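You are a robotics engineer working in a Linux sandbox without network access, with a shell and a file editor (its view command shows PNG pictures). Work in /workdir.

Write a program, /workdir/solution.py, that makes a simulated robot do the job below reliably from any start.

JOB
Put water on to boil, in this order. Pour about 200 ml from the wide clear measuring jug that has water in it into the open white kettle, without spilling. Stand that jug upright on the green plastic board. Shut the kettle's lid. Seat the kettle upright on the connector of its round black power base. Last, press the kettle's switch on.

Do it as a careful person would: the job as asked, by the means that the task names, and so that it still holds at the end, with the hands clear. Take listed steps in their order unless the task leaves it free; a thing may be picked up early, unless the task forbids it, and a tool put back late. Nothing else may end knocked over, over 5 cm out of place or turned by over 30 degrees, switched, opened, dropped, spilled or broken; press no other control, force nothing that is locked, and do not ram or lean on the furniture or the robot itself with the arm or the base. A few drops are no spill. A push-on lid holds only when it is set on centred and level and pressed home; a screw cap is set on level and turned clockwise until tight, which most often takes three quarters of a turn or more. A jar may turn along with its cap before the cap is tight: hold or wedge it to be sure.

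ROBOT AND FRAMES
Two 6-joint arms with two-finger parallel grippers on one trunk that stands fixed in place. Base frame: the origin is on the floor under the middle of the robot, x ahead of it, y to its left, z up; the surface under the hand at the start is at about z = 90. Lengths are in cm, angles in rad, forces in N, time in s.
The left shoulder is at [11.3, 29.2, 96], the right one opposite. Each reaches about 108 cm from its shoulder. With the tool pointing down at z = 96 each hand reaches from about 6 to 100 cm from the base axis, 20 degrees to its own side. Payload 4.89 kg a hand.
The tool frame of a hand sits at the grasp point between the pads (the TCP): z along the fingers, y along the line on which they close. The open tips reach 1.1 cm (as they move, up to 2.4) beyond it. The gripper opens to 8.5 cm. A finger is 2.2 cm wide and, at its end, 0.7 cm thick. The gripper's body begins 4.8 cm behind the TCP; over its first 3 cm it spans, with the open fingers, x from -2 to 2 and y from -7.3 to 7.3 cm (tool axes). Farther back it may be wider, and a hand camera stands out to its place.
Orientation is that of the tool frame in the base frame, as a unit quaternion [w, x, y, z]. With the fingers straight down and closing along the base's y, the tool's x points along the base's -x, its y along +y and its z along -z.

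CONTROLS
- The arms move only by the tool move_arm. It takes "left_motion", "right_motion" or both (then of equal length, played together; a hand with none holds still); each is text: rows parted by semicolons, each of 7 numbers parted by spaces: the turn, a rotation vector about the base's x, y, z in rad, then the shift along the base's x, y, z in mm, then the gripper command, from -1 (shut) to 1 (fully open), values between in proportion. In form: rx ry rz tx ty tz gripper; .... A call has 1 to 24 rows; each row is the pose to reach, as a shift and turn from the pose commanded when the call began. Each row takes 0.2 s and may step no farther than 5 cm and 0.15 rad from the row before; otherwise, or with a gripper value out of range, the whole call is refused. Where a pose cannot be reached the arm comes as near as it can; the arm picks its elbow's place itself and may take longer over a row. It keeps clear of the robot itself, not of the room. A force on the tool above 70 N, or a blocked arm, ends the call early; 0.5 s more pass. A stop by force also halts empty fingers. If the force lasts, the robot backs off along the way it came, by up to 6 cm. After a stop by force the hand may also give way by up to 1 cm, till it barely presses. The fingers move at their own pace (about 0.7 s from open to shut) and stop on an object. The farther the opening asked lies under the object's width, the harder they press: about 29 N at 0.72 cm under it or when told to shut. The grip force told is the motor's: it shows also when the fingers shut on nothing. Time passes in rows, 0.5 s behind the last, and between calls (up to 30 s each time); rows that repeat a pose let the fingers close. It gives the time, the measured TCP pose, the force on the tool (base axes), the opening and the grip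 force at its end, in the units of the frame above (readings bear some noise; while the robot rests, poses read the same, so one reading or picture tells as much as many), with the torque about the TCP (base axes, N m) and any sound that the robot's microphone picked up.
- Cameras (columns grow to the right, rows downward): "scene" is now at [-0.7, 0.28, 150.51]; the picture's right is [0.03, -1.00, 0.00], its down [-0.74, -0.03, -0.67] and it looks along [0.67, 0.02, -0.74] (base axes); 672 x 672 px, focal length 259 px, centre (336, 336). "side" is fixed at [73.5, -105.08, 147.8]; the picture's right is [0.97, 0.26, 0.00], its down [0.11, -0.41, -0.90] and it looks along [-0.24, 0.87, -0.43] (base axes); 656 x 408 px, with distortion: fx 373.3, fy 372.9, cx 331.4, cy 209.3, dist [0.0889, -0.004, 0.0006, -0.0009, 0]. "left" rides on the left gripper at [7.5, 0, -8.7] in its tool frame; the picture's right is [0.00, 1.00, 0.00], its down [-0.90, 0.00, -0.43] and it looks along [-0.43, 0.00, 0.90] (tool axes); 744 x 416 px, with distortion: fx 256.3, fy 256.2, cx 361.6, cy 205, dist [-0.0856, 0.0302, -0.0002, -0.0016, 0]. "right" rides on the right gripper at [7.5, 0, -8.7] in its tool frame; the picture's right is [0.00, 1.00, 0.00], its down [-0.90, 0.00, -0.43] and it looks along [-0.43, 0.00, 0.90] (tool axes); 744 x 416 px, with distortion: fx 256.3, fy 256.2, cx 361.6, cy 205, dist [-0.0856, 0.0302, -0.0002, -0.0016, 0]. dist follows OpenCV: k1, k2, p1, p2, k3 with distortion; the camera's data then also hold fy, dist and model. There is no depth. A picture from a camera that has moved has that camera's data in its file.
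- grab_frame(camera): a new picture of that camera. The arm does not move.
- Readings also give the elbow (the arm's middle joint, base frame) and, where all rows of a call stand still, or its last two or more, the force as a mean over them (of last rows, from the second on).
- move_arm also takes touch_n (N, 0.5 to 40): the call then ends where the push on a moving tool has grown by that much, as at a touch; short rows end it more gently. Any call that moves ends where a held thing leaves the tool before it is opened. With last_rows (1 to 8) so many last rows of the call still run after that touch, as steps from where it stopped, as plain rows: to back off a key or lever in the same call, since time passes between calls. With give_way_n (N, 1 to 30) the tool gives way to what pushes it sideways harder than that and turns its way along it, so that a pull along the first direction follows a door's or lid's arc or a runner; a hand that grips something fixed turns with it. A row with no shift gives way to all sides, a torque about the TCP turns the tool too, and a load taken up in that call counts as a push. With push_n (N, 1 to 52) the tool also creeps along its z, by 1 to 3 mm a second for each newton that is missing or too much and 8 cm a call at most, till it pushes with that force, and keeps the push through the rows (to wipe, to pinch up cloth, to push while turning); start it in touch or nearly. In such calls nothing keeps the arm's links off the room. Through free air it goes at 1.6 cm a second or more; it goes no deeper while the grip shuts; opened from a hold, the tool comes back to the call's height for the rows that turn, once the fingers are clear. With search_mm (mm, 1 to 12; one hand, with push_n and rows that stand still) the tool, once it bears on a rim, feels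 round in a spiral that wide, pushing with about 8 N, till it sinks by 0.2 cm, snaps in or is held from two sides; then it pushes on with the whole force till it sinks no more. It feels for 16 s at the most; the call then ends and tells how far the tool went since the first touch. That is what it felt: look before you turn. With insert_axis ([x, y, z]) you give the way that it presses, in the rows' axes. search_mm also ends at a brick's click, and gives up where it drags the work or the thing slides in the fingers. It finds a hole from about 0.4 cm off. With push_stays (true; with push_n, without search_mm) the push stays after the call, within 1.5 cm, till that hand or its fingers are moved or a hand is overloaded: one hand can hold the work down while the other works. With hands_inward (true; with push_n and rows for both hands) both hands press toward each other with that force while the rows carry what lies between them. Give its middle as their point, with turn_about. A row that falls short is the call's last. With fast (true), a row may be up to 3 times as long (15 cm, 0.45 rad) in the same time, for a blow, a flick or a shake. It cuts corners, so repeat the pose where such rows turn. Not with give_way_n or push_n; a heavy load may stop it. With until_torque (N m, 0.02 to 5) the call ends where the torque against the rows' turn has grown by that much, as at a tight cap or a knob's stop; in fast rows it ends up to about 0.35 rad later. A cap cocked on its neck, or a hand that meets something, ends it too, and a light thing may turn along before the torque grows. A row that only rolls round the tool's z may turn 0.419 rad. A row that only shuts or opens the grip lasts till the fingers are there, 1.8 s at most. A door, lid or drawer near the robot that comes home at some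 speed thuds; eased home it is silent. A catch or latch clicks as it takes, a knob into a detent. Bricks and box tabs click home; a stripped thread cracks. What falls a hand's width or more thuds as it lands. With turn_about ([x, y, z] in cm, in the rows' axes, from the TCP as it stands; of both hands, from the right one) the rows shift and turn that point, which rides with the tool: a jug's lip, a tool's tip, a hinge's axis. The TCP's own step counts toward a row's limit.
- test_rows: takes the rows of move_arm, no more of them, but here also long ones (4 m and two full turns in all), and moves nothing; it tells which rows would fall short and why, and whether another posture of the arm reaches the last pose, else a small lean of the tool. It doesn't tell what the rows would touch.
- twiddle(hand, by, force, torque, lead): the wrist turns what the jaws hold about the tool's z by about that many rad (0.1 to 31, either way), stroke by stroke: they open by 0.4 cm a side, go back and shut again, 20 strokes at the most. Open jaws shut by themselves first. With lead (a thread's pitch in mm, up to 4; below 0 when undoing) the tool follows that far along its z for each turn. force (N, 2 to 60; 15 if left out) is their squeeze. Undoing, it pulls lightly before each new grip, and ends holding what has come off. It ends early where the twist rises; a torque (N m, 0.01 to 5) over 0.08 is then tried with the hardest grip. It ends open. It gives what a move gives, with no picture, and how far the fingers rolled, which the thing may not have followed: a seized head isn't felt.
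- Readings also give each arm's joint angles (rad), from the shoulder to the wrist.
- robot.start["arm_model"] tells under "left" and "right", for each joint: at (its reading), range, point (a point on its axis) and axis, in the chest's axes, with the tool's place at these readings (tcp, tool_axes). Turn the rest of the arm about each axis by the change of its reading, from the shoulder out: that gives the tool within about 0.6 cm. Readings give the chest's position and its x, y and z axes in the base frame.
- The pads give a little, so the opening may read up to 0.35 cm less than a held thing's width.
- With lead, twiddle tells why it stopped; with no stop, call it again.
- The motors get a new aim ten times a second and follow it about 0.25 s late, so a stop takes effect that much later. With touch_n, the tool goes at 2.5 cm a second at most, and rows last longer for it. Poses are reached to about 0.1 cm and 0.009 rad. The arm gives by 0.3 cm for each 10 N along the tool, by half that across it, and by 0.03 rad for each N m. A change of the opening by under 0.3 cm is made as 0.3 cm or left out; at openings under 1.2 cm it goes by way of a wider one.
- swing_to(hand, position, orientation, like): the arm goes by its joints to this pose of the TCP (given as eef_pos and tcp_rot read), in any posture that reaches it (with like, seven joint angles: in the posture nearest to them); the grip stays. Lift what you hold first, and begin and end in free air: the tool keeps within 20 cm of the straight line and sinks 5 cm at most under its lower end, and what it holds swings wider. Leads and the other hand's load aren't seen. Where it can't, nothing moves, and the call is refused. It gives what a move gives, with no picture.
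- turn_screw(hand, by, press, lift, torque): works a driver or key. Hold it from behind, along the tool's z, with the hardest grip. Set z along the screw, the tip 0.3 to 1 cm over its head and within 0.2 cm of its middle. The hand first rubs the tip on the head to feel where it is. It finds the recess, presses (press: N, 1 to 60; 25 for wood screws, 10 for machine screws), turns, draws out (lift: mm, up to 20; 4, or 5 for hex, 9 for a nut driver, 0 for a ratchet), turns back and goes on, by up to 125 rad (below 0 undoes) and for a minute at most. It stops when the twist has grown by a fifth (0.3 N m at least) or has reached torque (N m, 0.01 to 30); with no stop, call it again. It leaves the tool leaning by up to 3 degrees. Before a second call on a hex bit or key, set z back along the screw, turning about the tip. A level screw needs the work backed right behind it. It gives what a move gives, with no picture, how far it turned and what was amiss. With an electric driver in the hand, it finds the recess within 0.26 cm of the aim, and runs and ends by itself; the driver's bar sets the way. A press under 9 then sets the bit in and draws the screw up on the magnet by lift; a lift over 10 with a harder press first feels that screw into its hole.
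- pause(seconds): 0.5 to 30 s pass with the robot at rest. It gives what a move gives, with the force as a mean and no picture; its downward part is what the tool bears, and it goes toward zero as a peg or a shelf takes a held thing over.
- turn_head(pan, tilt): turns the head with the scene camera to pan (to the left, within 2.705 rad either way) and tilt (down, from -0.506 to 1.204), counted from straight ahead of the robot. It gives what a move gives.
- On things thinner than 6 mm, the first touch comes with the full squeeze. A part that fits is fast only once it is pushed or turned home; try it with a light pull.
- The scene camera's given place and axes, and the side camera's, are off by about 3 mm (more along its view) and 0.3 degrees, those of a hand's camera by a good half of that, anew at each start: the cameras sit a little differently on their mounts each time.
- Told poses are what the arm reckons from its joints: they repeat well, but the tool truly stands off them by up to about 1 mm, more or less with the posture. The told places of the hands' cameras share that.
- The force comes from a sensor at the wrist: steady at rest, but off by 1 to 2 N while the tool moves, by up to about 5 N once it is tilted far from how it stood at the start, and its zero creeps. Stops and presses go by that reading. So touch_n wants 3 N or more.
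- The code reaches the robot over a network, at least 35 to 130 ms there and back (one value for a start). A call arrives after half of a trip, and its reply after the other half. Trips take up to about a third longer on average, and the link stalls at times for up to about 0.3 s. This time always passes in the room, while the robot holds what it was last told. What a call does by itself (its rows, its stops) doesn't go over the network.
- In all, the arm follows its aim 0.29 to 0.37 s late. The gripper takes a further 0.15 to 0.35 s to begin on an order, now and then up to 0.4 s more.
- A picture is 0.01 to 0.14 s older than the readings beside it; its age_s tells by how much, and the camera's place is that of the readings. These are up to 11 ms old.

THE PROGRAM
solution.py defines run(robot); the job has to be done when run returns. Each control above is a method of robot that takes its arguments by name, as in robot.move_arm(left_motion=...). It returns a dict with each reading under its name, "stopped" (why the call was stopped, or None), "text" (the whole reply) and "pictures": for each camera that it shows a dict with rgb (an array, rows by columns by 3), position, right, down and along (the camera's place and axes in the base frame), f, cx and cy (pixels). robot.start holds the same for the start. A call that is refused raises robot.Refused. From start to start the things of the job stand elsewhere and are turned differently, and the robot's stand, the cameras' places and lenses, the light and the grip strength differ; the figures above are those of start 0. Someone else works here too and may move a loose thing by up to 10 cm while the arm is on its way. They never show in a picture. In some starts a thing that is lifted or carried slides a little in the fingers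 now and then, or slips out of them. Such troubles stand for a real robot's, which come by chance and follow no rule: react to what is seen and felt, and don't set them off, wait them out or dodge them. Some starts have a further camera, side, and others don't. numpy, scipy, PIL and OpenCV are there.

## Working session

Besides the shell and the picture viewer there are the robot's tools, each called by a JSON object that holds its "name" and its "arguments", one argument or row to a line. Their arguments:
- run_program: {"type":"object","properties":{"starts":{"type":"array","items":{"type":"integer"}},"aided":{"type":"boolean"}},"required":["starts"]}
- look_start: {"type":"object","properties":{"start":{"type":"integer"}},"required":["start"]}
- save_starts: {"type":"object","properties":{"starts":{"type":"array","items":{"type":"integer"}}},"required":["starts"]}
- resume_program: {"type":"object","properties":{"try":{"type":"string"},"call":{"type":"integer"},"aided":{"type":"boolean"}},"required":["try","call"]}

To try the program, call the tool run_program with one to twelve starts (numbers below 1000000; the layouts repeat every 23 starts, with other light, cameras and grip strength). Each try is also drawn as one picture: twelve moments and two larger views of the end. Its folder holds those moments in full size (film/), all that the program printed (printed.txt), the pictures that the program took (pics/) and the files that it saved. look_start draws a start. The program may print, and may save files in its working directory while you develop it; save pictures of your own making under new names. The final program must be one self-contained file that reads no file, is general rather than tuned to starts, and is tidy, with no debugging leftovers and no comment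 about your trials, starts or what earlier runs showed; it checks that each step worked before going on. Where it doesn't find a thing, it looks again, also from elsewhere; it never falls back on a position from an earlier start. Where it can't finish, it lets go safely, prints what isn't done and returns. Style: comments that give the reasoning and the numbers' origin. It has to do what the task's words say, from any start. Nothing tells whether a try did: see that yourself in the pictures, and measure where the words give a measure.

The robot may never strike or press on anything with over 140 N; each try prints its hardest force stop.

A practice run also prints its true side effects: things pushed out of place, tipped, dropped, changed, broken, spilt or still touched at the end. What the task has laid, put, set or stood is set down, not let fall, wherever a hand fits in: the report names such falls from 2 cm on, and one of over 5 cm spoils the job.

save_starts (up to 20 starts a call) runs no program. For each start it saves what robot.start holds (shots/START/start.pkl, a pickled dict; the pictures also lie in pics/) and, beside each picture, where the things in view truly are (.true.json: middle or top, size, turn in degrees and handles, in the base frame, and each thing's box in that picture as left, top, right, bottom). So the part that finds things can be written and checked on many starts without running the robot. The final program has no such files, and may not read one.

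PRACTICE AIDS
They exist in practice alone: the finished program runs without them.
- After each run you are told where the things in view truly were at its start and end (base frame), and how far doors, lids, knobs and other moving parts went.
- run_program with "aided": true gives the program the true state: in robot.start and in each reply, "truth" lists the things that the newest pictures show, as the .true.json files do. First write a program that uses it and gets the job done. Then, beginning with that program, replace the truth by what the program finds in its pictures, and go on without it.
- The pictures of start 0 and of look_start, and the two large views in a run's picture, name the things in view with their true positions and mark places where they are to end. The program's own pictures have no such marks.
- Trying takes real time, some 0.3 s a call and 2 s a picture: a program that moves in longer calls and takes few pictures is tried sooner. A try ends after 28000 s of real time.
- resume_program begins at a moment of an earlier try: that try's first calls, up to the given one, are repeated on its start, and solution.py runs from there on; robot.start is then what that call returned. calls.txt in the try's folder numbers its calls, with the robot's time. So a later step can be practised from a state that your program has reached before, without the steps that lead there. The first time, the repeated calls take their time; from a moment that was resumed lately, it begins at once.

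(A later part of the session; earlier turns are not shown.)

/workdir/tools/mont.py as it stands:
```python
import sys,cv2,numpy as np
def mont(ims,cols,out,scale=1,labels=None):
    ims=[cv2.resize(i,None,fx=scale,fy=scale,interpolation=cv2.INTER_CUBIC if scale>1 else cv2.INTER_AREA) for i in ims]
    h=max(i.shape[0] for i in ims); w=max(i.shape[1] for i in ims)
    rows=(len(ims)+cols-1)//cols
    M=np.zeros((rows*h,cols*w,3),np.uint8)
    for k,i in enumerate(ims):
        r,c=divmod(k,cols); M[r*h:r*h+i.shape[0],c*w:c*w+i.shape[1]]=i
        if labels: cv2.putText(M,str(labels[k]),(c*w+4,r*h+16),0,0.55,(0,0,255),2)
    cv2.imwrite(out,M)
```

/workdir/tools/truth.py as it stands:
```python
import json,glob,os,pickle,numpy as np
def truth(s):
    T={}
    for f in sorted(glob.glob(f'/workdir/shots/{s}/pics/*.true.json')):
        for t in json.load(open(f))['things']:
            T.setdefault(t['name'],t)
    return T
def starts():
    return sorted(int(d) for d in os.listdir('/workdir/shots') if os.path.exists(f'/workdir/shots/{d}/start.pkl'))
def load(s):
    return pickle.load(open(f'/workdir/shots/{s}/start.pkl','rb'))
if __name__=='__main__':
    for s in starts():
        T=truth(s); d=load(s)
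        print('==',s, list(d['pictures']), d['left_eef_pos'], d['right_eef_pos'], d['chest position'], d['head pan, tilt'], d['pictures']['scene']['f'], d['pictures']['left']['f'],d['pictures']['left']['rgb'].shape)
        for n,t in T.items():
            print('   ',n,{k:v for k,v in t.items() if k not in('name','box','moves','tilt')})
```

View /workdir/viz/a.png

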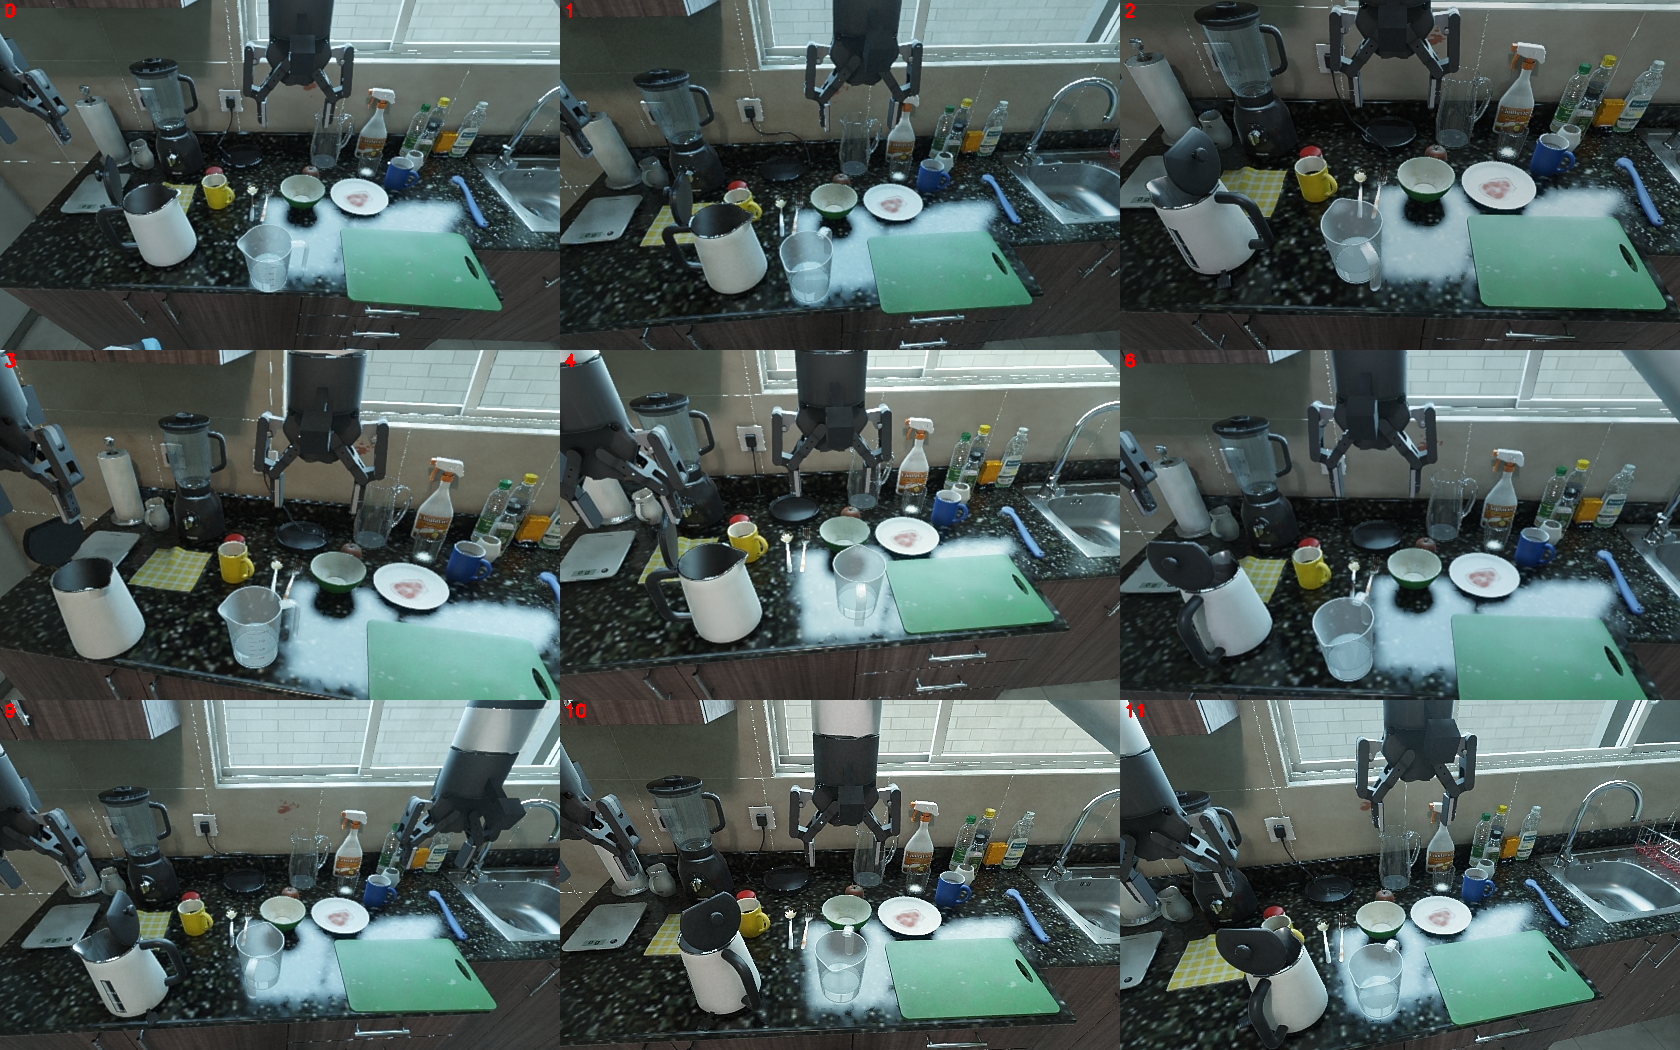

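View /workdir/viz/b.png

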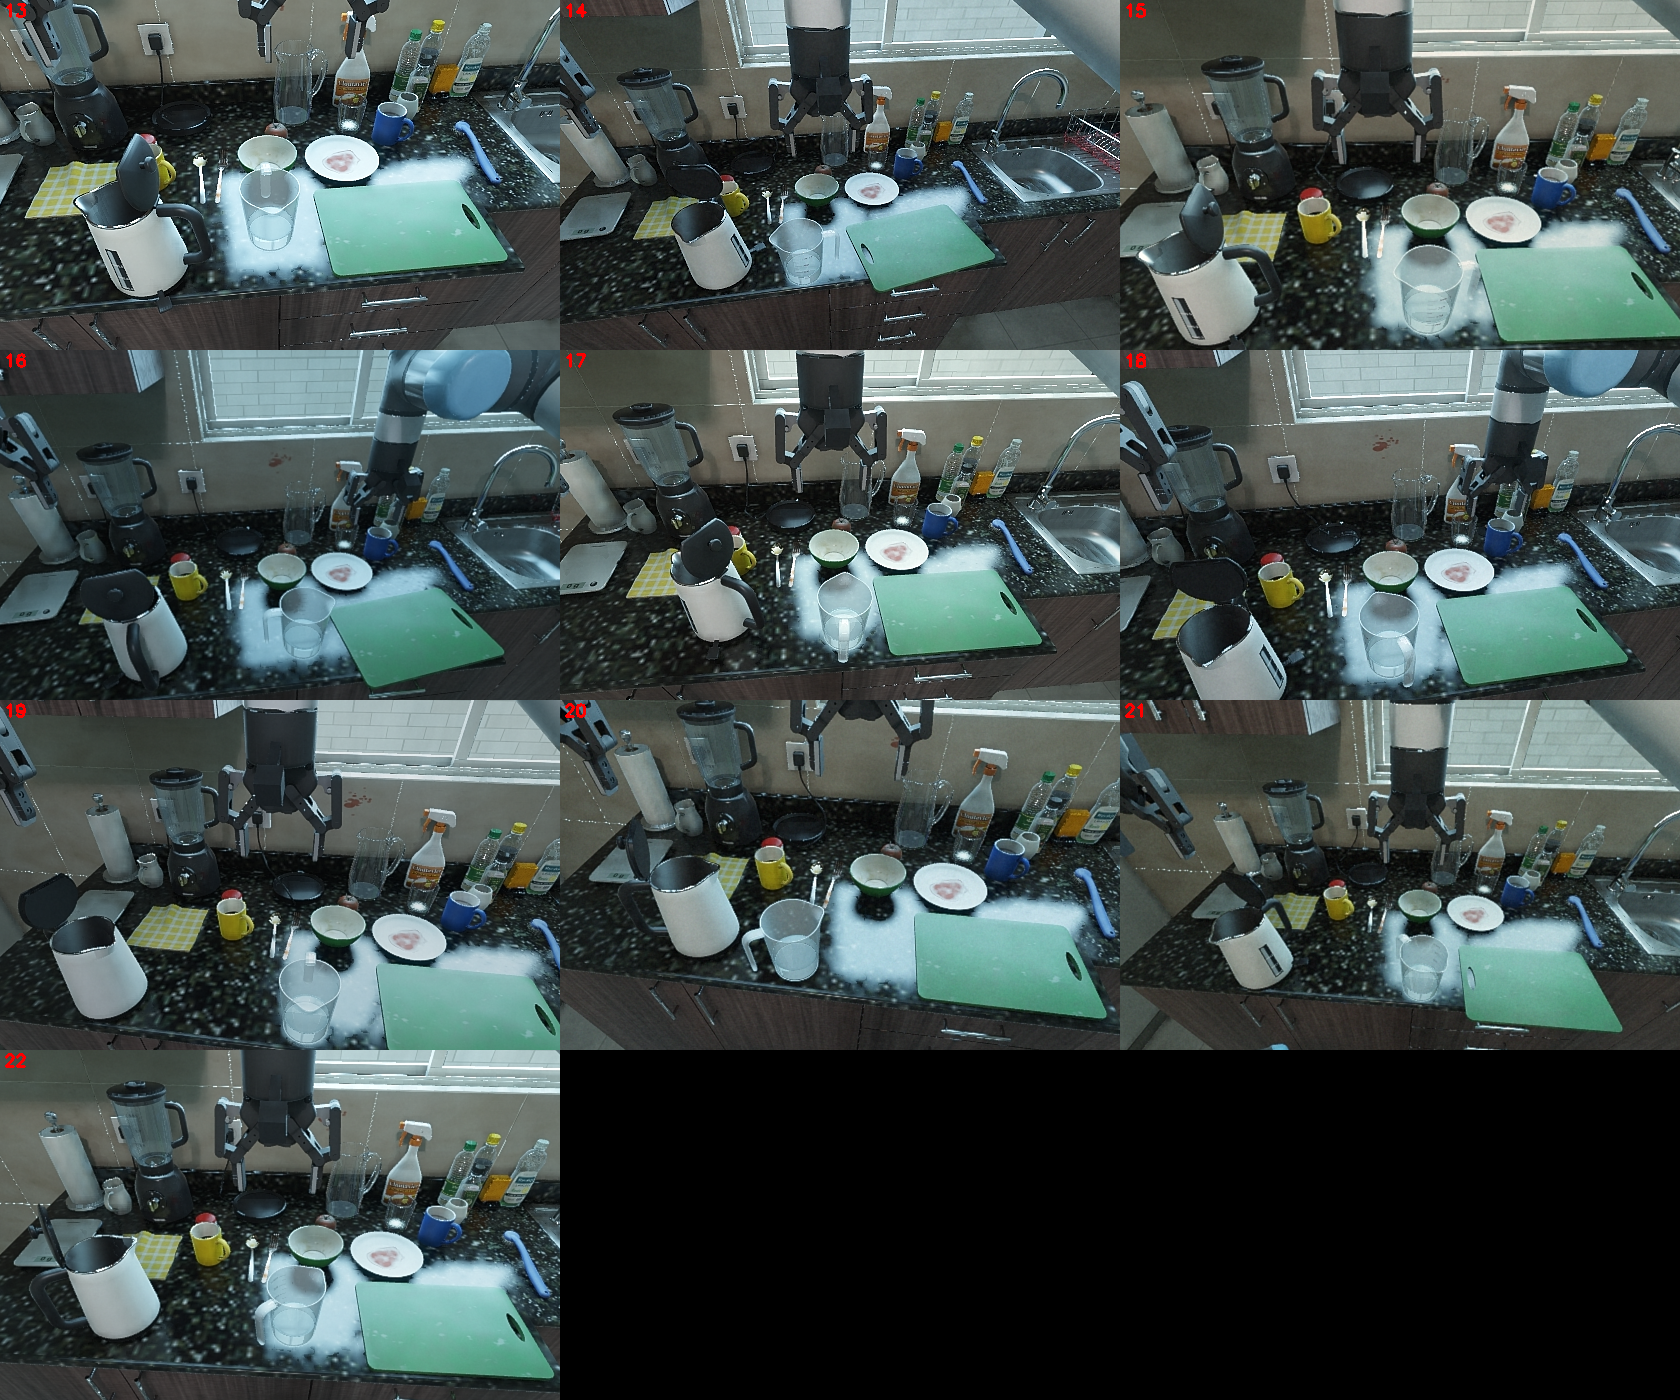

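```bash
cd /workdir; python3 -c "
import sys; sys.path.insert(0,'tools')
from truth import *
for s in starts():
    T=truth(s); d=load(s)
    j,k,b,p=[T[n] for n in ('measuring jug','kettle','kettle base','plastic board')]
    if s<23: print(s,'jug',j['centre'][:2],j['yaw'],'ket',k['centre'][:2],k['yaw'],'base',b['centre'],b['foot_top_z'],'board',p['centre'][:2],p['yaw'])
print([(s,'side' in load(s)['pictures']) for s in starts() if 'side' not in load(s)['pictures']])
print(set(load(s)['pictures']['scene']['rgb'].shape for s in starts()), set(tuple(load(s)['pictures']['left']['dist']) for s in starts()))
"
cat > tools/kin.py <<'E'
import numpy as np
from scipy.spatial.transform import Rotation as Rot
def fk_model(m,q):
    R=np.eye(3); t=np.zeros(3); pts=[];axs=[]
    for at,p,a,qq in zip(m['at'],m['point'],m['axis'],q):
        p=np.array(p);a=np.array(a,float)
        pts.append(R@p+t);axs.append(R@a)
        if np.linalg.norm(a)<.5: continue
        r=Rot.from_rotvec(a/np.linalg.norm(a)*(qq-at)).as_matrix()
        t=R@(p-r@p)+t; R=R@r
    return R@np.array(m['tcp'])+t, R@np.array(m['tool_axes']).T, np.array(pts),np.array(axs)
if __name__=='__main__':
    from truth import *
    np.set_printoptions(precision=2,suppress=True)
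    for s in (0,16):
      for h in ('left','right'):
        m=load(s)['arm_model'][h]
        p,R,pts,axs=fk_model(m,[0]*7)
        print(h,p,R.T.tolist().__class__,np.round(R.T,2).tolist());print(np.round(np.c_[pts,axs],2).tolist())
E
cd tools; python3 kin.py
```

```text
0 jug [39.3, 2.1] -85.0 ket [47.4, 36.9] 110.0 base [98.9, 17.9, 91.1] [90.0, 92.3] board [44.0, -36.7] -93.0
1 jug [42.9, 1.3] -33.0 ket [47.7, 24.7] 94.0 base [97.3, 11.8, 91.1] [90.0, 92.3] board [44.3, -34.1] -91.0
2 jug [39.9, 8.7] -150.0 ket [44.3, 38.0] -97.0 base [93.6, 4.2, 91.1] [90.0, 92.3] board [43.8, -36.0] -90.0
3 jug [49.2, 14.1] -67.0 ket [47.4, 53.6] 67.0 base [98.6, 11.1, 91.1] [90.0, 92.3] board [50.2, -29.0] -90.0
4 jug [49.9, -11.7] 174.0 ket [49.4, 23.2] 100.0 base [98.0, 3.8, 91.1] [90.0, 92.3] board [53.8, -41.0] -90.0
6 jug [43.8, 12.4] -18.0 ket [46.4, 41.4] 179.0 base [92.8, 11.2, 91.1] [90.0, 92.3] board [44.4, -29.9] -91.0
9 jug [46.8, 1.3] 164.0 ket [44.2, 30.9] -84.0 base [97.6, 7.5, 91.1] [90.0, 92.3] board [47.5, -40.9] -92.0
10 jug [47.6, -3.7] -17.0 ket [44.3, 22.5] -134.0 base [97.5, 14.1, 91.1] [90.0, 92.3] board [48.8, -36.0] -90.0
11 jug [41.5, -7.1] -38.0 ket [40.0, 14.7] 166.0 base [91.6, 3.5, 91.1] [90.0, 92.3] board [42.0, -41.1] -91.0
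13 jug [50.6, -5.2] 1.0 ket [42.2, 17.4] -99.0 base [98.2, 17.7, 91.5] [89.9, 93.1] board [48.8, -36.0] -90.0
14 jug [45.3, -0.9] -87.0 ket [52.4, 22.5] -5.0 base [103.3, 17.6, 91.1] [90.0, 92.3] board [50.4, -34.3] 99.0
15 jug [43.7, -9.6] -79.0 ket [44.8, 31.9] -84.0 base [92.2, 6.4, 91.1] [90.0, 92.3] board [48.8, -41.0] -90.0
16 jug [45.9, -12.0] 95.0 ket [43.5, 23.2] -167.0 base [94.9, 1.1, 91.5] [89.8, 93.1] board [46.2, -43.3] -83.0
17 jug [37.2, -6.4] 173.0 ket [43.9, 20.9] -122.0 base [90.5, 7.4, 91.1] [90.0, 92.3] board [43.8, -36.0] -90.0
18 jug [44.1, -8.0] -165.0 ket [45.3, 22.4] 0.0 base [95.5, 3.7, 91.1] [90.0, 92.3] board [48.8, -41.0] -90.0
19 jug [42.8, 0.1] 2.0 ket [44.2, 49.2] 73.0 base [95.1, 6.0, 91.1] [90.0, 92.3] board [48.8, -36.0] -90.0
20 jug [41.2, 16.6] 122.0 ket [46.1, 41.9] 112.0 base [97.6, 26.3, 91.1] [90.0, 92.3] board [48.8, -31.0] -90.0
21 jug [41.5, -1.6] 43.0 ket [45.4, 42.5] -18.0 base [96.1, 21.4, 91.1] [90.0, 92.3] board [43.6, -33.6] 90.0
22 jug [44.9, -0.1] 133.0 ket [45.6, 41.2] 128.0 base [96.8, 11.4, 91.1] [90.0, 92.3] board [48.8, -36.0] -90.0
[]
{(672, 672, 3)} {(np.float64(-0.0856), np.float64(0.0302), np.float64(-0.0002), np.float64(-0.0016), np.float64(0.0))}
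left [16.   4.4 81.7] <class 'list'> [[-1.0, 0.0, 0.0], [-0.0, 0.0, -1.0], [-0.0, -1.0, -0.0]]
[[6.0, 42.0, 0.0, 0.0, 0.0, -1.0], [6.0, 28.2, 0.0, -0.0, 1.0, 0.0], [6.0, 28.2, 0.0, 0.0, 0.0, 0.0], [6.0, 41.3, 42.5, -0.0, 1.0, 0.0], [6.0, 41.3, 81.7, 0.0, -1.0, 0.0], [6.0, 28.6, 81.7, 1.0, 0.0, 0.0], [16.0, 18.6, 81.7, 0.0, 1.0, 0.0]]
right [15.99 -4.4  81.7 ] <class 'list'> [[-1.0, 0.0, -0.0], [-0.0, 0.0, 1.0], [0.0, 1.0, -0.0]]
[[6.0, -42.0, 0.0, 0.0, 0.0, 1.0], [6.0, -28.2, 0.0, -0.0, 1.0, 0.0], [6.0, -28.2, 0.0, 0.0, 0.0, 0.0], [6.0, -41.3, 42.5, -0.0, 1.0, 0.0], [5.99, -41.3, 81.7, 0.0, -1.0, -0.0], [5.99, -28.6, 81.7, -1.0, -0.0, -0.0], [15.99, -18.6, 81.7, 0.0, 1.0, -0.0]]
left [16.    4.39 81.7 ] <class 'list'> [[-1.0, 0.0, -0.0], [0.0, -0.0, -1.0], [-0.0, -1.0, 0.0]]
[[6.0, 42.0, 0.0, 0.0, 0.0, -1.0], [5.99, 28.2, 0.0, 0.0, 1.0, 0.0], [5.99, 28.2, -0.0, 0.0, 0.0, 0.0], [6.0, 41.3, 42.5, 0.0, 1.0, 0.0], [6.0, 41.3, 81.7, -0.0, -1.0, -0.0], [6.0, 28.6, 81.7, 1.0, -0.0, 0.0], [16.0, 18.6, 81.7, 0.0, 1.0, -0.0]]
right [16.01 -4.39 81.7 ] <class 'list'> [[-1.0, 0.0, 0.0], [0.0, 0.0, 1.0], [0.0, 1.0, -0.0]]
[[6.0, -42.0, 0.0, 0.0, 0.0, 1.0], [6.0, -28.2, 0.0, 0.0, 1.0, 0.0], [6.0, -28.2, 0.0, 0.0, 0.0, 0.0], [6.01, -41.3, 42.5, 0.0, 1.0, -0.0], [6.01, -41.3, 81.7, -0.0, -1.0, -0.0], [6.01, -28.6, 81.7, -1.0, 0.0, 0.0], [16.01, -18.6, 81.7, 0.0, 1.0, -0.0]]
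```

```bash
cd /workdir; cat > dev.py <<'E'
import numpy as np, time, pickle
from scipy.spatial.transform import Rotation as Rot
UP=np.array([0,0,1.])
LO=np.array([-2.96706,-1.65806,0.03491,-1.15192,-2.96706,-3.05433]); HI=np.array([2.96706,1.95477,2.86234,4.76475,2.96706,3.05433])
MIR=np.diag([1,-1,1.])
def unit(v):
    v=np.asarray(v,float); return v/np.linalg.norm(v)
def hdg(a): return np.array([np.cos(a),np.sin(a),0.])
def rot(ax,a): return Rot.from_rotvec(unit(ax)*a).as_matrix()
def quat(R):
    x,y,z,w=Rot.from_matrix(R).as_quat(); return [float(w),float(x),float(y),float(z)]
def unquat(q): return Rot.from_quat([q[1],q[2],q[3],q[0]]).as_matrix()
def frame(z,x):
    z=unit(z); x=unit(x-z*(z@x)); return np.c_[x,np.cross(z,x),z]
def aim(yaw,pitch,flip=False):
    """tool z heading yaw, pitched down; camera on top unless flip"""
    h=hdg(yaw); z=h*np.cos(pitch)-UP*np.sin(pitch); x=h*np.sin(pitch)+UP*np.cos(pitch)
    return frame(z,-x if flip else x)
def fk(hand,q):
    u=hdg(q[0]); v=np.cross(UP,u); B=np.array([6,-42,96.])
    d=lambda a:UP*np.cos(a)+u*np.sin(a)
    th=q[1]+q[2]-q[3]; n=d(th); e=d(th+np.pi/2)
    el=B+42.5*d(q[1]); w1=el+39.2*d(q[1]+q[2]); w2=w1+13.4*v; W=w2+10*e
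    z=v*np.cos(q[4])-n*np.sin(q[4]); y0=np.cross(z,-e)
    x=-e*np.cos(q[5])+y0*np.sin(q[5])
    R=np.c_[x,np.cross(z,x),z]; p=W+24.2*z
    pts=np.array([B+13.8*v,el+13.8*v,el+.7*v,w1+.7*v,w2,W,p])
    if hand=='left': return MIR@p,MIR@R@MIR,pts@MIR
    return p,R,pts
def ik(hand,p,R):
    if hand=='left': p=MIR@p; R=MIR@R@MIR
    W=p-24.2*R[:,2]-np.array([6,-42,96.]); r=np.hypot(W[0],W[1]); out=[]
    if r<13.5: return out
    for back in (0,1):
        a=np.arctan2(W[1],W[0]); s=np.arcsin(13.4/r)
        q1=(a-s) if not back else a+np.pi+s
        q1=(q1+np.pi)%(2*np.pi)-np.pi
        u=hdg(q1); v=np.cross(UP,u)
        for sg in (1,-1):
            q5=sg*np.arccos(np.clip(R[:,2]@v,-1,1))
            if abs(np.sin(q5))<1e-4: continue
            n=(v*np.cos(q5)-R[:,2])/np.sin(q5); th=np.arctan2(n@u,n[2]); e=u*np.cos(th)-UP*np.sin(th)
            w=W-10*e; a,b=w@u,w[2]; c=(a*a+b*b-42.5**2-39.2**2)/(2*42.5*39.2)
            if abs(c)>1: continue
            q3=np.arccos(c); q2=np.arctan2(a,b)-np.arctan2(39.2*np.sin(q3),42.5+39.2*np.cos(q3))
            q4=(q2+q3-th-LO[3])%(2*np.pi)+LO[3]
            q6=np.arctan2(R[:,0]@np.cross(R[:,2],-e),-R[:,0]@e)
            q=np.array([q1,q2,q3,q4,q5,q6])
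            if (q>=LO).all() and (q<=HI).all(): out.append(q)
    return out
def q7(q): return [float(x) for x in (q[0],q[1],0,q[2],q[3],q[4],q[5])]
def q6(q): return np.array(q)[[0,1,3,4,5,6]]
CAM_AT=np.array([7.5,0,-8.7]); CAM_R=np.c_[[0,1,0],[-.9029,0,-.4297],[-.4297,0,.9029]]
def cam_pose(eye,target,up):
    """tool pose that puts the hand camera at eye, looking at target"""
    al=unit(np.array(target,float)-eye); dn=-unit(up-al*(al@up)); C=np.c_[np.cross(dn,al),dn,al]
    R=C@CAM_R.T; R=Rot.from_matrix(R).as_matrix(); return np.array(eye,float)-R@CAM_AT,R
class Bot:
    def __init__(s,robot):
        s.r=robot; s.last=robot.start; s.truth={}; s.note(robot.start)
        s.cmd={h:s.pose(h) for h in('left','right')}
        s.grip={h:(1. if s.last[h+'_gripper_width']>8 else (-1. if s.last[h+'_grasp_force']>1 else s.last[h+'_gripper_width']/4.25-1)) for h in ('left','right')}
    def note(s,r):
        if 'left_eef_pos' in r: s.last=r
        for t in r.get('truth',[]) or []: s.truth[t['name']]=t
        return r
    def pose(s,h): return np.array(s.last[h+'_eef_pos']),unquat(s.last[h+'_tcp_rot'])
    def q(s,h): return q6(s.last[h+'_joint angles'])
    def swing(s,h,p,R,like=None):
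        if like is None:
            S=ik(h,p,R)
            if not S: print('no ik',h,p); return None
            like=min(S,key=lambda q:np.abs(q-s.q(h)).max())
        try: r=s.note(s.r.swing_to(hand=h,position=[float(x) for x in p],orientation=quat(R),like=q7(like)))
        except s.r.Refused as e:
            print('refused',e); return None
        s.cmd[h]=(np.array(p,float),R); return r
    def rows(s,h,poses,grip=None,**kw):
        if grip is not None: s.grip[h]=grip
        r=None
        for i in range(0,len(poses),24):
            p0,R0=s.cmd[h]; part=poses[i:i+24]
            t='; '.join(' '.join('%.5f'%x for x in (*Rot.from_matrix(R@R0.T).as_rotvec(),*((p-p0)*10),s.grip[h])) for p,R in part)
            r=s.note(s.r.move_arm(**{h+'_motion':t},**kw))
            s.cmd[h]=part[-1]
            if r['stopped']:
                print('  stopped:',r['stopped']); s.cmd[h]=s.pose(h); break
        return r
    def line(s,h,p=None,R=None,step=4.,turn=.12,start=None):
        p0,R0=start or s.cmd[h]; p=p0 if p is None else np.array(p,float); R=R0 if R is None else R
        w=Rot.from_matrix(R@R0.T).as_rotvec(); n=int(max(1,np.ceil(np.linalg.norm(p-p0)/step),np.ceil(np.linalg.norm(w)/turn)))
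        return [(p0+(p-p0)*k/n,Rot.from_rotvec(w*k/n).as_matrix()@R0) for k in range(1,n+1)]
    def move(s,h,p=None,R=None,step=4.,turn=.12,grip=None,**kw):
        return s.rows(h,s.line(h,p,R,step,turn),grip,**kw)
    def look(s,c):
        r=s.note(s.r.grab_frame(camera=c)); return r['pictures'][c]
E
python3 -c "
import sys; sys.path.insert(0,'tools')
from truth import *; from dev import *
np.set_printoptions(precision=3,suppress=True)
d=load(0)
for h in ('left','right'):
    q=q6(d[h+'_joint angles']); p,R,pts=fk(h,q); print(p,d[h+'_eef_pos'],np.round(quat(R),3),pts[1]); print(q,ik(h,p,R))
import kin
rng=np.random.default_rng(0)
for h in ('left','right'):
  q=rng.uniform(LO,HI); p,R,_=fk(h,q); p2,R2,_,_=kin.fk_model(d['arm_model'][h],q7(q)); print(p-p2,np.abs(R-R2).max(), q, ik(h,p,R))
"
cat > solution.py <<'E'
import sys,os,time
sys.path.insert(0,'/workdir')
from dev import *
def run(robot):
    print(os.getcwd(),os.listdir('.'))
    b=Bot(robot); T=b.truth
    print(T.keys())
    j=np.array(T['measuring jug']['centre']); k=np.array(T['kettle']['centre'])
    t0=time.time()
    r=b.move('left',b.cmd['left'][0]+[0,10,5]); print(r.keys(),r['pictures'].keys(),r['text'],time.time()-t0)
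    # jug views
    for eye,up in (((-8,0,24),(-1,0,0)),((-22,0,16),UP),((-26,0,6),UP),((-12,-20,12),UP),((0,-24,14),UP),((0,0,26),(-1,0,0))):
        p,R=cam_pose(j+eye,j+np.array([0,0,-3]),np.array(up,float))
        t0=time.time(); r=b.swing('right',p,R); t1=time.time()
        if r: 
            b.look('right'); print(eye,b.last['time'],b.q('right'),b.pose('right')[0]-p,b.last['right_contact_force'],t1-t0,time.time()-t1)
    b.swing('right',np.array([38,-35,130.]),aim(np.pi,np.pi/2))
    ky=np.radians(T['kettle']['yaw'])
    for eye,up in (((-2,-10,34),(-1,0,0)),((-26,-8,12),UP),((-12,26,14),UP),((22,14,24),UP)):
        p,R=cam_pose(k+eye,k+np.array([0,0,0]),np.array(up,float))
        b.move('left',[*b.cmd['left'][0][:2],132])
        b.swing('left',np.array([*p[:2],132]),R)
        b.move('left',p,R)
        b.look('left'); print(eye,b.last['time'],b.q('left'),b.pose('left')[0]-p,b.last['left_contact_force'])
    c=np.array(T['kettle base']['centre'])
    b.move('left',[*b.cmd['left'][0][:2],132])
    for eye in ((-28,0,36),(-14,0,24)):
        p,R=cam_pose(c+eye,c+np.array([0,0,-3]),UP)
        b.swing('left',p,R); b.look('left'); print(eye,b.last['time'],b.q('left'),b.pose('left')[0]-p,b.last['left_contact_force'])
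    r=b.note(robot.turn_head(pan=0.3,tilt=0.3)); print(r['pictures'].keys()); b.look('scene'); b.look('side')
E
```

```text
[ 38.355  40.849 130.583] [38.34, 40.86, 130.6] [-0.001  0.     1.    -0.   ] [ -2.435  23.596 135.835]
[-0.391 -0.356  1.422  1.065  1.571 -0.391] [array([-0.391, -0.356,  1.422,  1.065,  1.571, -0.391]), array([-0.391,  0.092,  1.045,  4.278, -1.571,  2.751]), array([-2.68 , -1.091,  1.045, -0.045,  1.571, -2.68 ]), array([-2.68 , -0.996,  1.422,  3.568, -1.571,  0.462])]
[ 38.732  -1.308 133.709] [38.79, -1.32, 133.69] [ 0.  0.  1. -0.] [  3.247 -26.896 137.964]
[0.634 0.159 0.878 1.037 1.571 0.634] [array([0.634, 0.159, 0.878, 1.037, 1.571, 0.634]), array([-1.989, -0.999,  0.878,  3.021, -1.571,  1.153])]
[ 0.003 -0.007 95.99 ] 7.715475344942727e-05 [ 0.813 -0.683  0.151 -1.054  1.859  2.521] [array([ 0.813, -0.683,  0.151, -1.054,  1.859,  2.521]), array([ 0.813, -1.119,  1.346,  2.847, -1.859, -0.62 ])]
[-0.009  0.001 95.993] 0.00010844557273895217 [ 0.633  0.977  1.572  4.381  1.874 -3.038] [array([ 0.633,  0.977,  1.572,  4.381,  1.874, -3.038]), array([ 0.633,  0.552,  1.731,  0.973, -1.874,  0.104])]
```

{"name": "run_program", "arguments": {
  "starts": [0],
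  "aided": true
}}

```text
start 0: the program ran to its end; ended at 47 s after 34 calls; force stops 0; side effects: something was spilt; picture: runs/003_start0/film.png
truly, at the start (base frame, cm): measuring jug middle [39.3, 2.1, 97.2], turned -85.0 degrees; kettle middle [47.4, 36.9, 99.8], turned 110.0 degrees; plastic board middle [44.0, -36.7, 90.5], turned -93.0 degrees; kettle lid middle [46.6, 38.9, 115.6], turned to 81.8 degrees (shut 0.0, open 82.0); kettle base middle [98.9, 17.9, 91.1], turned 24.0 degrees; kettle switch middle [55.6, 42.4, 92.2], turned to 0.0 degrees (shut 0.0, open 14.0)
truly, at the end (base frame, cm): measuring jug middle [38.1, 2.8, 97.2], turned -78.0 degrees; kettle middle [47.4, 36.6, 99.8], turned 111.0 degrees; plastic board middle [44.0, -36.7, 90.5], turned -93.0 degrees; kettle lid middle [48.3, 34.0, 109.9], turned to -0.0 degrees (shut 0.0, open 82.0); kettle base middle [98.9, 17.9, 91.1], turned 24.0 degrees; kettle base cord middle [97.7, 24.2, 97.6]; dial middle [81.0, 26.0, 94.8], turned to 0.0 degrees (shut 0.0, open 355.0); kitchen timer middle [81.0, 26.0, 91.7], turned -90.0 degrees; greasy spoon middle [70.0, 11.0, 90.9], turned 3.0 degrees; mug of coffee middle [69.0, 21.5, 94.7], turned -120.0 degrees; kettle base plug middle [108.8, 22.0, 110.0], turned -90.0 degrees; used fork middle [70.0, 6.0, 91.1], turned -6.0 degrees; blender speed dial middle [83.7, 42.0, 98.5], turned to 0.0 degrees (shut 0.0, open 120.0); blender jug middle [93.0, 39.5, 115.3], turned -90.0 degrees; blender middle [93.0, 42.0, 97.5], turned -90.0 degrees; tomato middle [84.4, -10.2, 92.6]
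truly, parts that move: kettle lid turns from 0 (shut) to 82 (open) degrees: 81.8 at the start, -0 to 81.8 on the way, -0 at the end; kettle switch turns from 0 (shut) to 14 (open) degrees: 0 at the start, 0 to 0 on the way, 0 at the end; top drawer slides from 0 (shut) to 420 (open) mm: 0 at the start, 0 to 0 on the way, 0 at the end; dial turns from 0 (shut) to 355 (open) degrees: 0 at the start, 0 to 0 on the way, 0 at the end; blender speed dial turns from 0 (shut) to 120 (open) degrees: 0 at the start, 0 to 0 on the way, 0 at the end; kitchen scale tare button slides from 0 (shut) to 2 (open) mm: -0 at the start, -0 to -0 on the way, -0 at the end; blender drive turns from 0 (shut) to 180 (open) degrees: 0 at the start, 0 to 0 on the way, 0 at the end
'chest axes', 'head pan, tilt', 'truth', 'pictures']) dict_keys([]) time: 1.4
left_eef_pos: [38.32, 50.86, 135.62]
left_tcp_rot: [0.001, 0.0, 1.0, -0.001]
left_contact_force: [0.0, -0.2, 0.2]
left_torque: [0.06, -0.01, -0.01]
left_gripper_width: 8.51
left_grasp_force: 0.1
left_joint angles: [-0.681, -0.267, 0.0, 1.216, 0.949, 1.569, -0.681]
left_elbow: [-2.32, 34.39, 136.99]
right_eef_pos: [38.8, -1.32, 133.69]
right_tcp_rot: [0.0, 0.0, 1.0, 0.0]
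right_contact_force: [-0.1, 0.0, 0.8]
right_torque: [-0.01, 0.0, 0.01]
right_gripper_width: 8.51
right_grasp_force: 0.0
right_joint angles: [0.634, 0.159, 0.0, 0.878, 1.037, 1.571, 0.634]
right_elbow: [11.0, -37.4, 138.0]
left joints allow a turn about the tool's z of: [2.269, -3.665]
chest position: [-0.02, 0.0, 95.99]
chest axes: [[1.0, 0.0, 0.0], [0.0, 1.0, 0.0], [0.0, 0.0, 1.0]]
head pan, tilt: [0.035, 0.834] 1.417119026184082
(-8, 0, 24) 3.0 [0.658 0.134 1.475 1.485 1.477 0.651] [0.03410319 0.01       0.05043615] [0.0, -1.4, 0.8] 1.6557035446166992 1.9489612579345703
refused it found no way there; nothing moved
refused it found no way there; nothing moved
refused it found no way there; nothing moved
(0, -24, 14) 5.5 [-0.305 -0.141  2.339  1.145  0.349  0.492] [ 0.01       -0.00704005  0.0291355 ] [-3.2, -4.5, -3.7] 9.693883419036865 5.803841829299927
(0, 0, 26) 7.8 [0.548 0.347 1.176 1.14  1.349 0.501] [0.01644357 0.03       0.02869737] [-0.3, -2.0, 2.3] 7.641053676605225 2.034702777862549
(-2, -10, 34) 14.1 [0.094 0.168 1.117 0.855 1.801 0.201] [-0.02295131  0.0371589  -0.00234025] [-0.4, -0.7, 0.7]
(-26, -8, 12) 23.4 [ 0.663 -0.611  2.632  0.508 -2.532 -0.051] [-0.00782745  0.00913002  0.00690665] [1.3, 3.0, -0.4]
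(-12, 26, 14) 32.5 [-1.318  0.164  1.991  0.592  0.885  0.005] [0.03751558 0.03704959 0.00126149] [1.9, -0.4, 0.5]
no ik left [ 64.2558746   47.62646566 132.        ]
  stopped: stopped in row 13 (left hand): the arm was blocked (upper arm on something outside); the commanded pose is now the measured one
(22, 14, 24) 38.1 [-0.459  1.009  0.182 -0.068  1.337  0.052] [-2.4058746   0.81353434  2.45457481] [0.5, -4.1, 0.3]
  stopped: stopped in row 2 (left hand): the arm was blocked (upper arm on something outside); the commanded pose is now the measured one
(-28, 0, 36) 43.4 [ 0.215  0.422  1.098 -0.564 -1.759  0.105] [-0.03694157  0.08       -0.0113205 ] [0.7, 3.2, 0.0]
(-14, 0, 24) 44.9 [ 0.168  0.857  0.649 -0.719 -1.705  0.105] [-0.01666109 -0.01       -0.03843811] [1.3, 3.0, -0.2]
dict_keys([])
```

View /workdir/runs/003_start0/film.png

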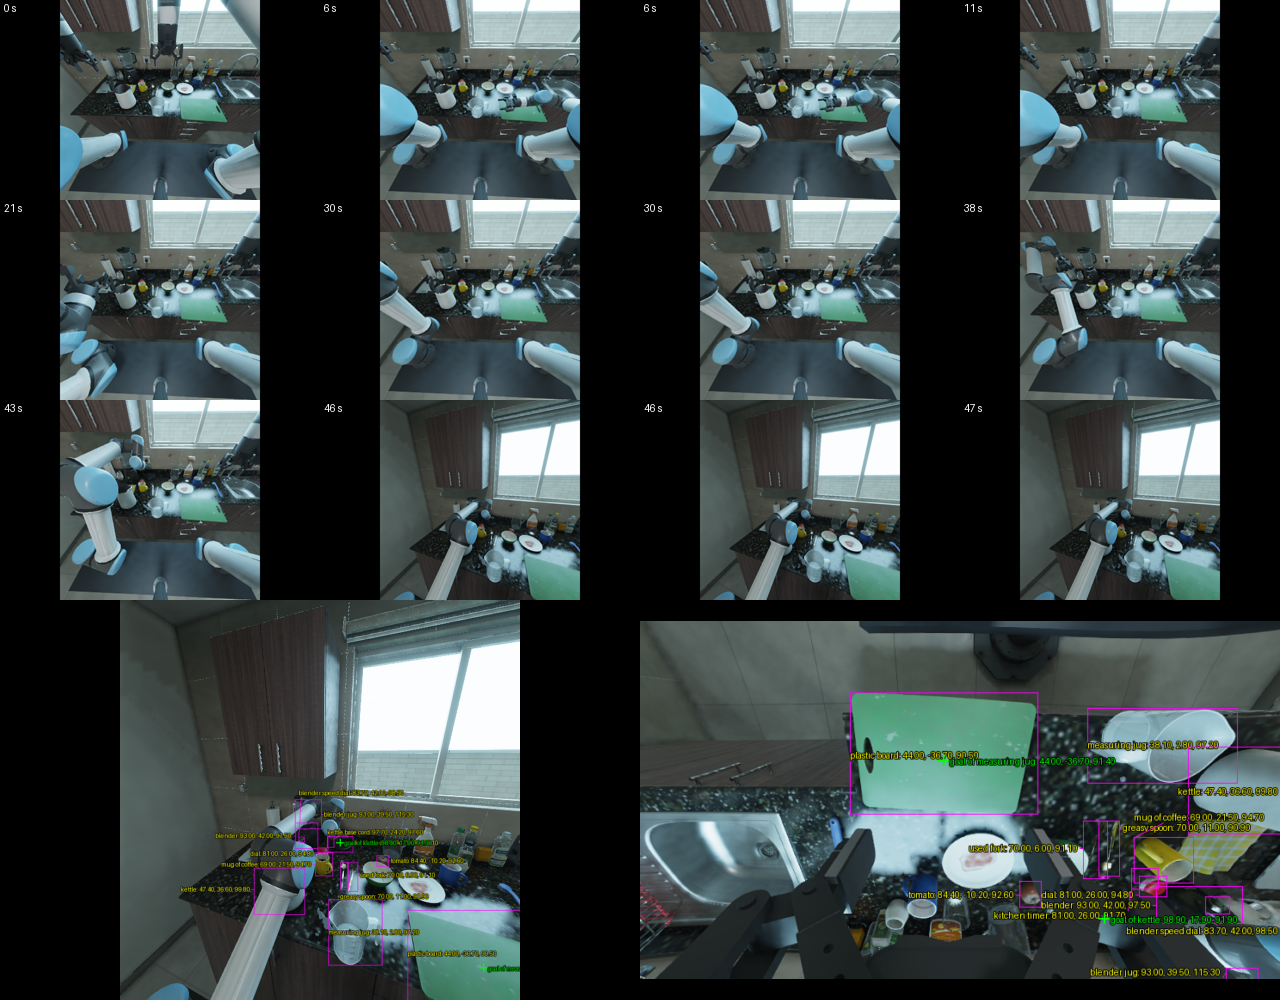

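```bash
cd /workdir; ls runs/003_start0 runs/003_start0/pics | tr '\n' ' '; head -c 600 runs/003_start0/printed.txt; cut -c1-150 runs/003_start0/calls.txt | head -40
```

```text
runs/003_start0: calls.txt film film.png pics printed.txt solution.py  runs/003_start0/pics: 000_left.json 000_left.png 000_right.json 000_right.png 000_scene.json 000_scene.png 000_side.json 000_side.png 003_right.json 003_right.png 009_right.json 009_right.png 011_right.json 011_right.png 017_left.json 017_left.png 022_left.json 022_left.png 027_left.json 027_left.png 031_left.json 031_left.png 035_left.json 035_left.png 037_left.json 037_left.png 039_scene.json 039_scene.png 040_side.json 040_side.png /workdir/runs/003_start0 ['.link', 'solution.py', 'printed.txt', 'pics']
dict_keys(['measuring jug', 'kettle', 'plastic board', 'kettle lid', 'kettle base', 'kettle switch'])
dict_keys(['stopped', 'text', 'time', 'left_eef_pos', 'left_tcp_rot', 'left_contact_force', 'left_torque', 'left_gripper_width', 'left_grasp_force', 'left_joint angles', 'left_elbow', 'right_eef_pos', 'right_tcp_rot', 'right_contact_force', 'right_torque', 'right_gripper_width', 'right_grasp_force', 'right_joint angles', 'right_elbow', "left joints allow a turn about the tool's z of", 'chest position', 'chest axes', 'head1 1.4 s move_arm
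2 3.0 s swing_to
3 3.1 s grab_frame
4 5.5 s swing_to
5 5.6 s grab_frame
6 7.8 s swing_to
7 7.9 s grab_frame
8 9.7 s swing_to
9 10.6 s move_arm
10 12.7 s swing_to
11 14.1 s move_arm
12 14.1 s grab_frame
13 15.5 s move_arm
14 21.2 s swing_to
15 23.4 s move_arm
16 23.4 s grab_frame
17 25.6 s move_arm
18 30.4 s swing_to
19 32.5 s move_arm
20 32.6 s grab_frame
21 34.7 s move_arm
22 38.1 s move_arm
23 38.1 s grab_frame
24 39.0 s move_arm
25 43.4 s swing_to
26 43.4 s grab_frame
27 44.9 s swing_to
28 45.0 s grab_frame
29 46.4 s turn_head
30 46.5 s grab_frame
31 46.6 s grab_frame
```

```bash
cd /workdir; python3 -c "
import sys; sys.path.insert(0,'tools')
from mont import *
P='runs/003_start0/pics/'
mont([cv2.imread(P+n+'.png') for n in ('003_right','009_right','011_right','017_left','022_left','027_left','035_left','037_left')],2,'viz/a.png',1.25)
"
```

```text
(no output)
```

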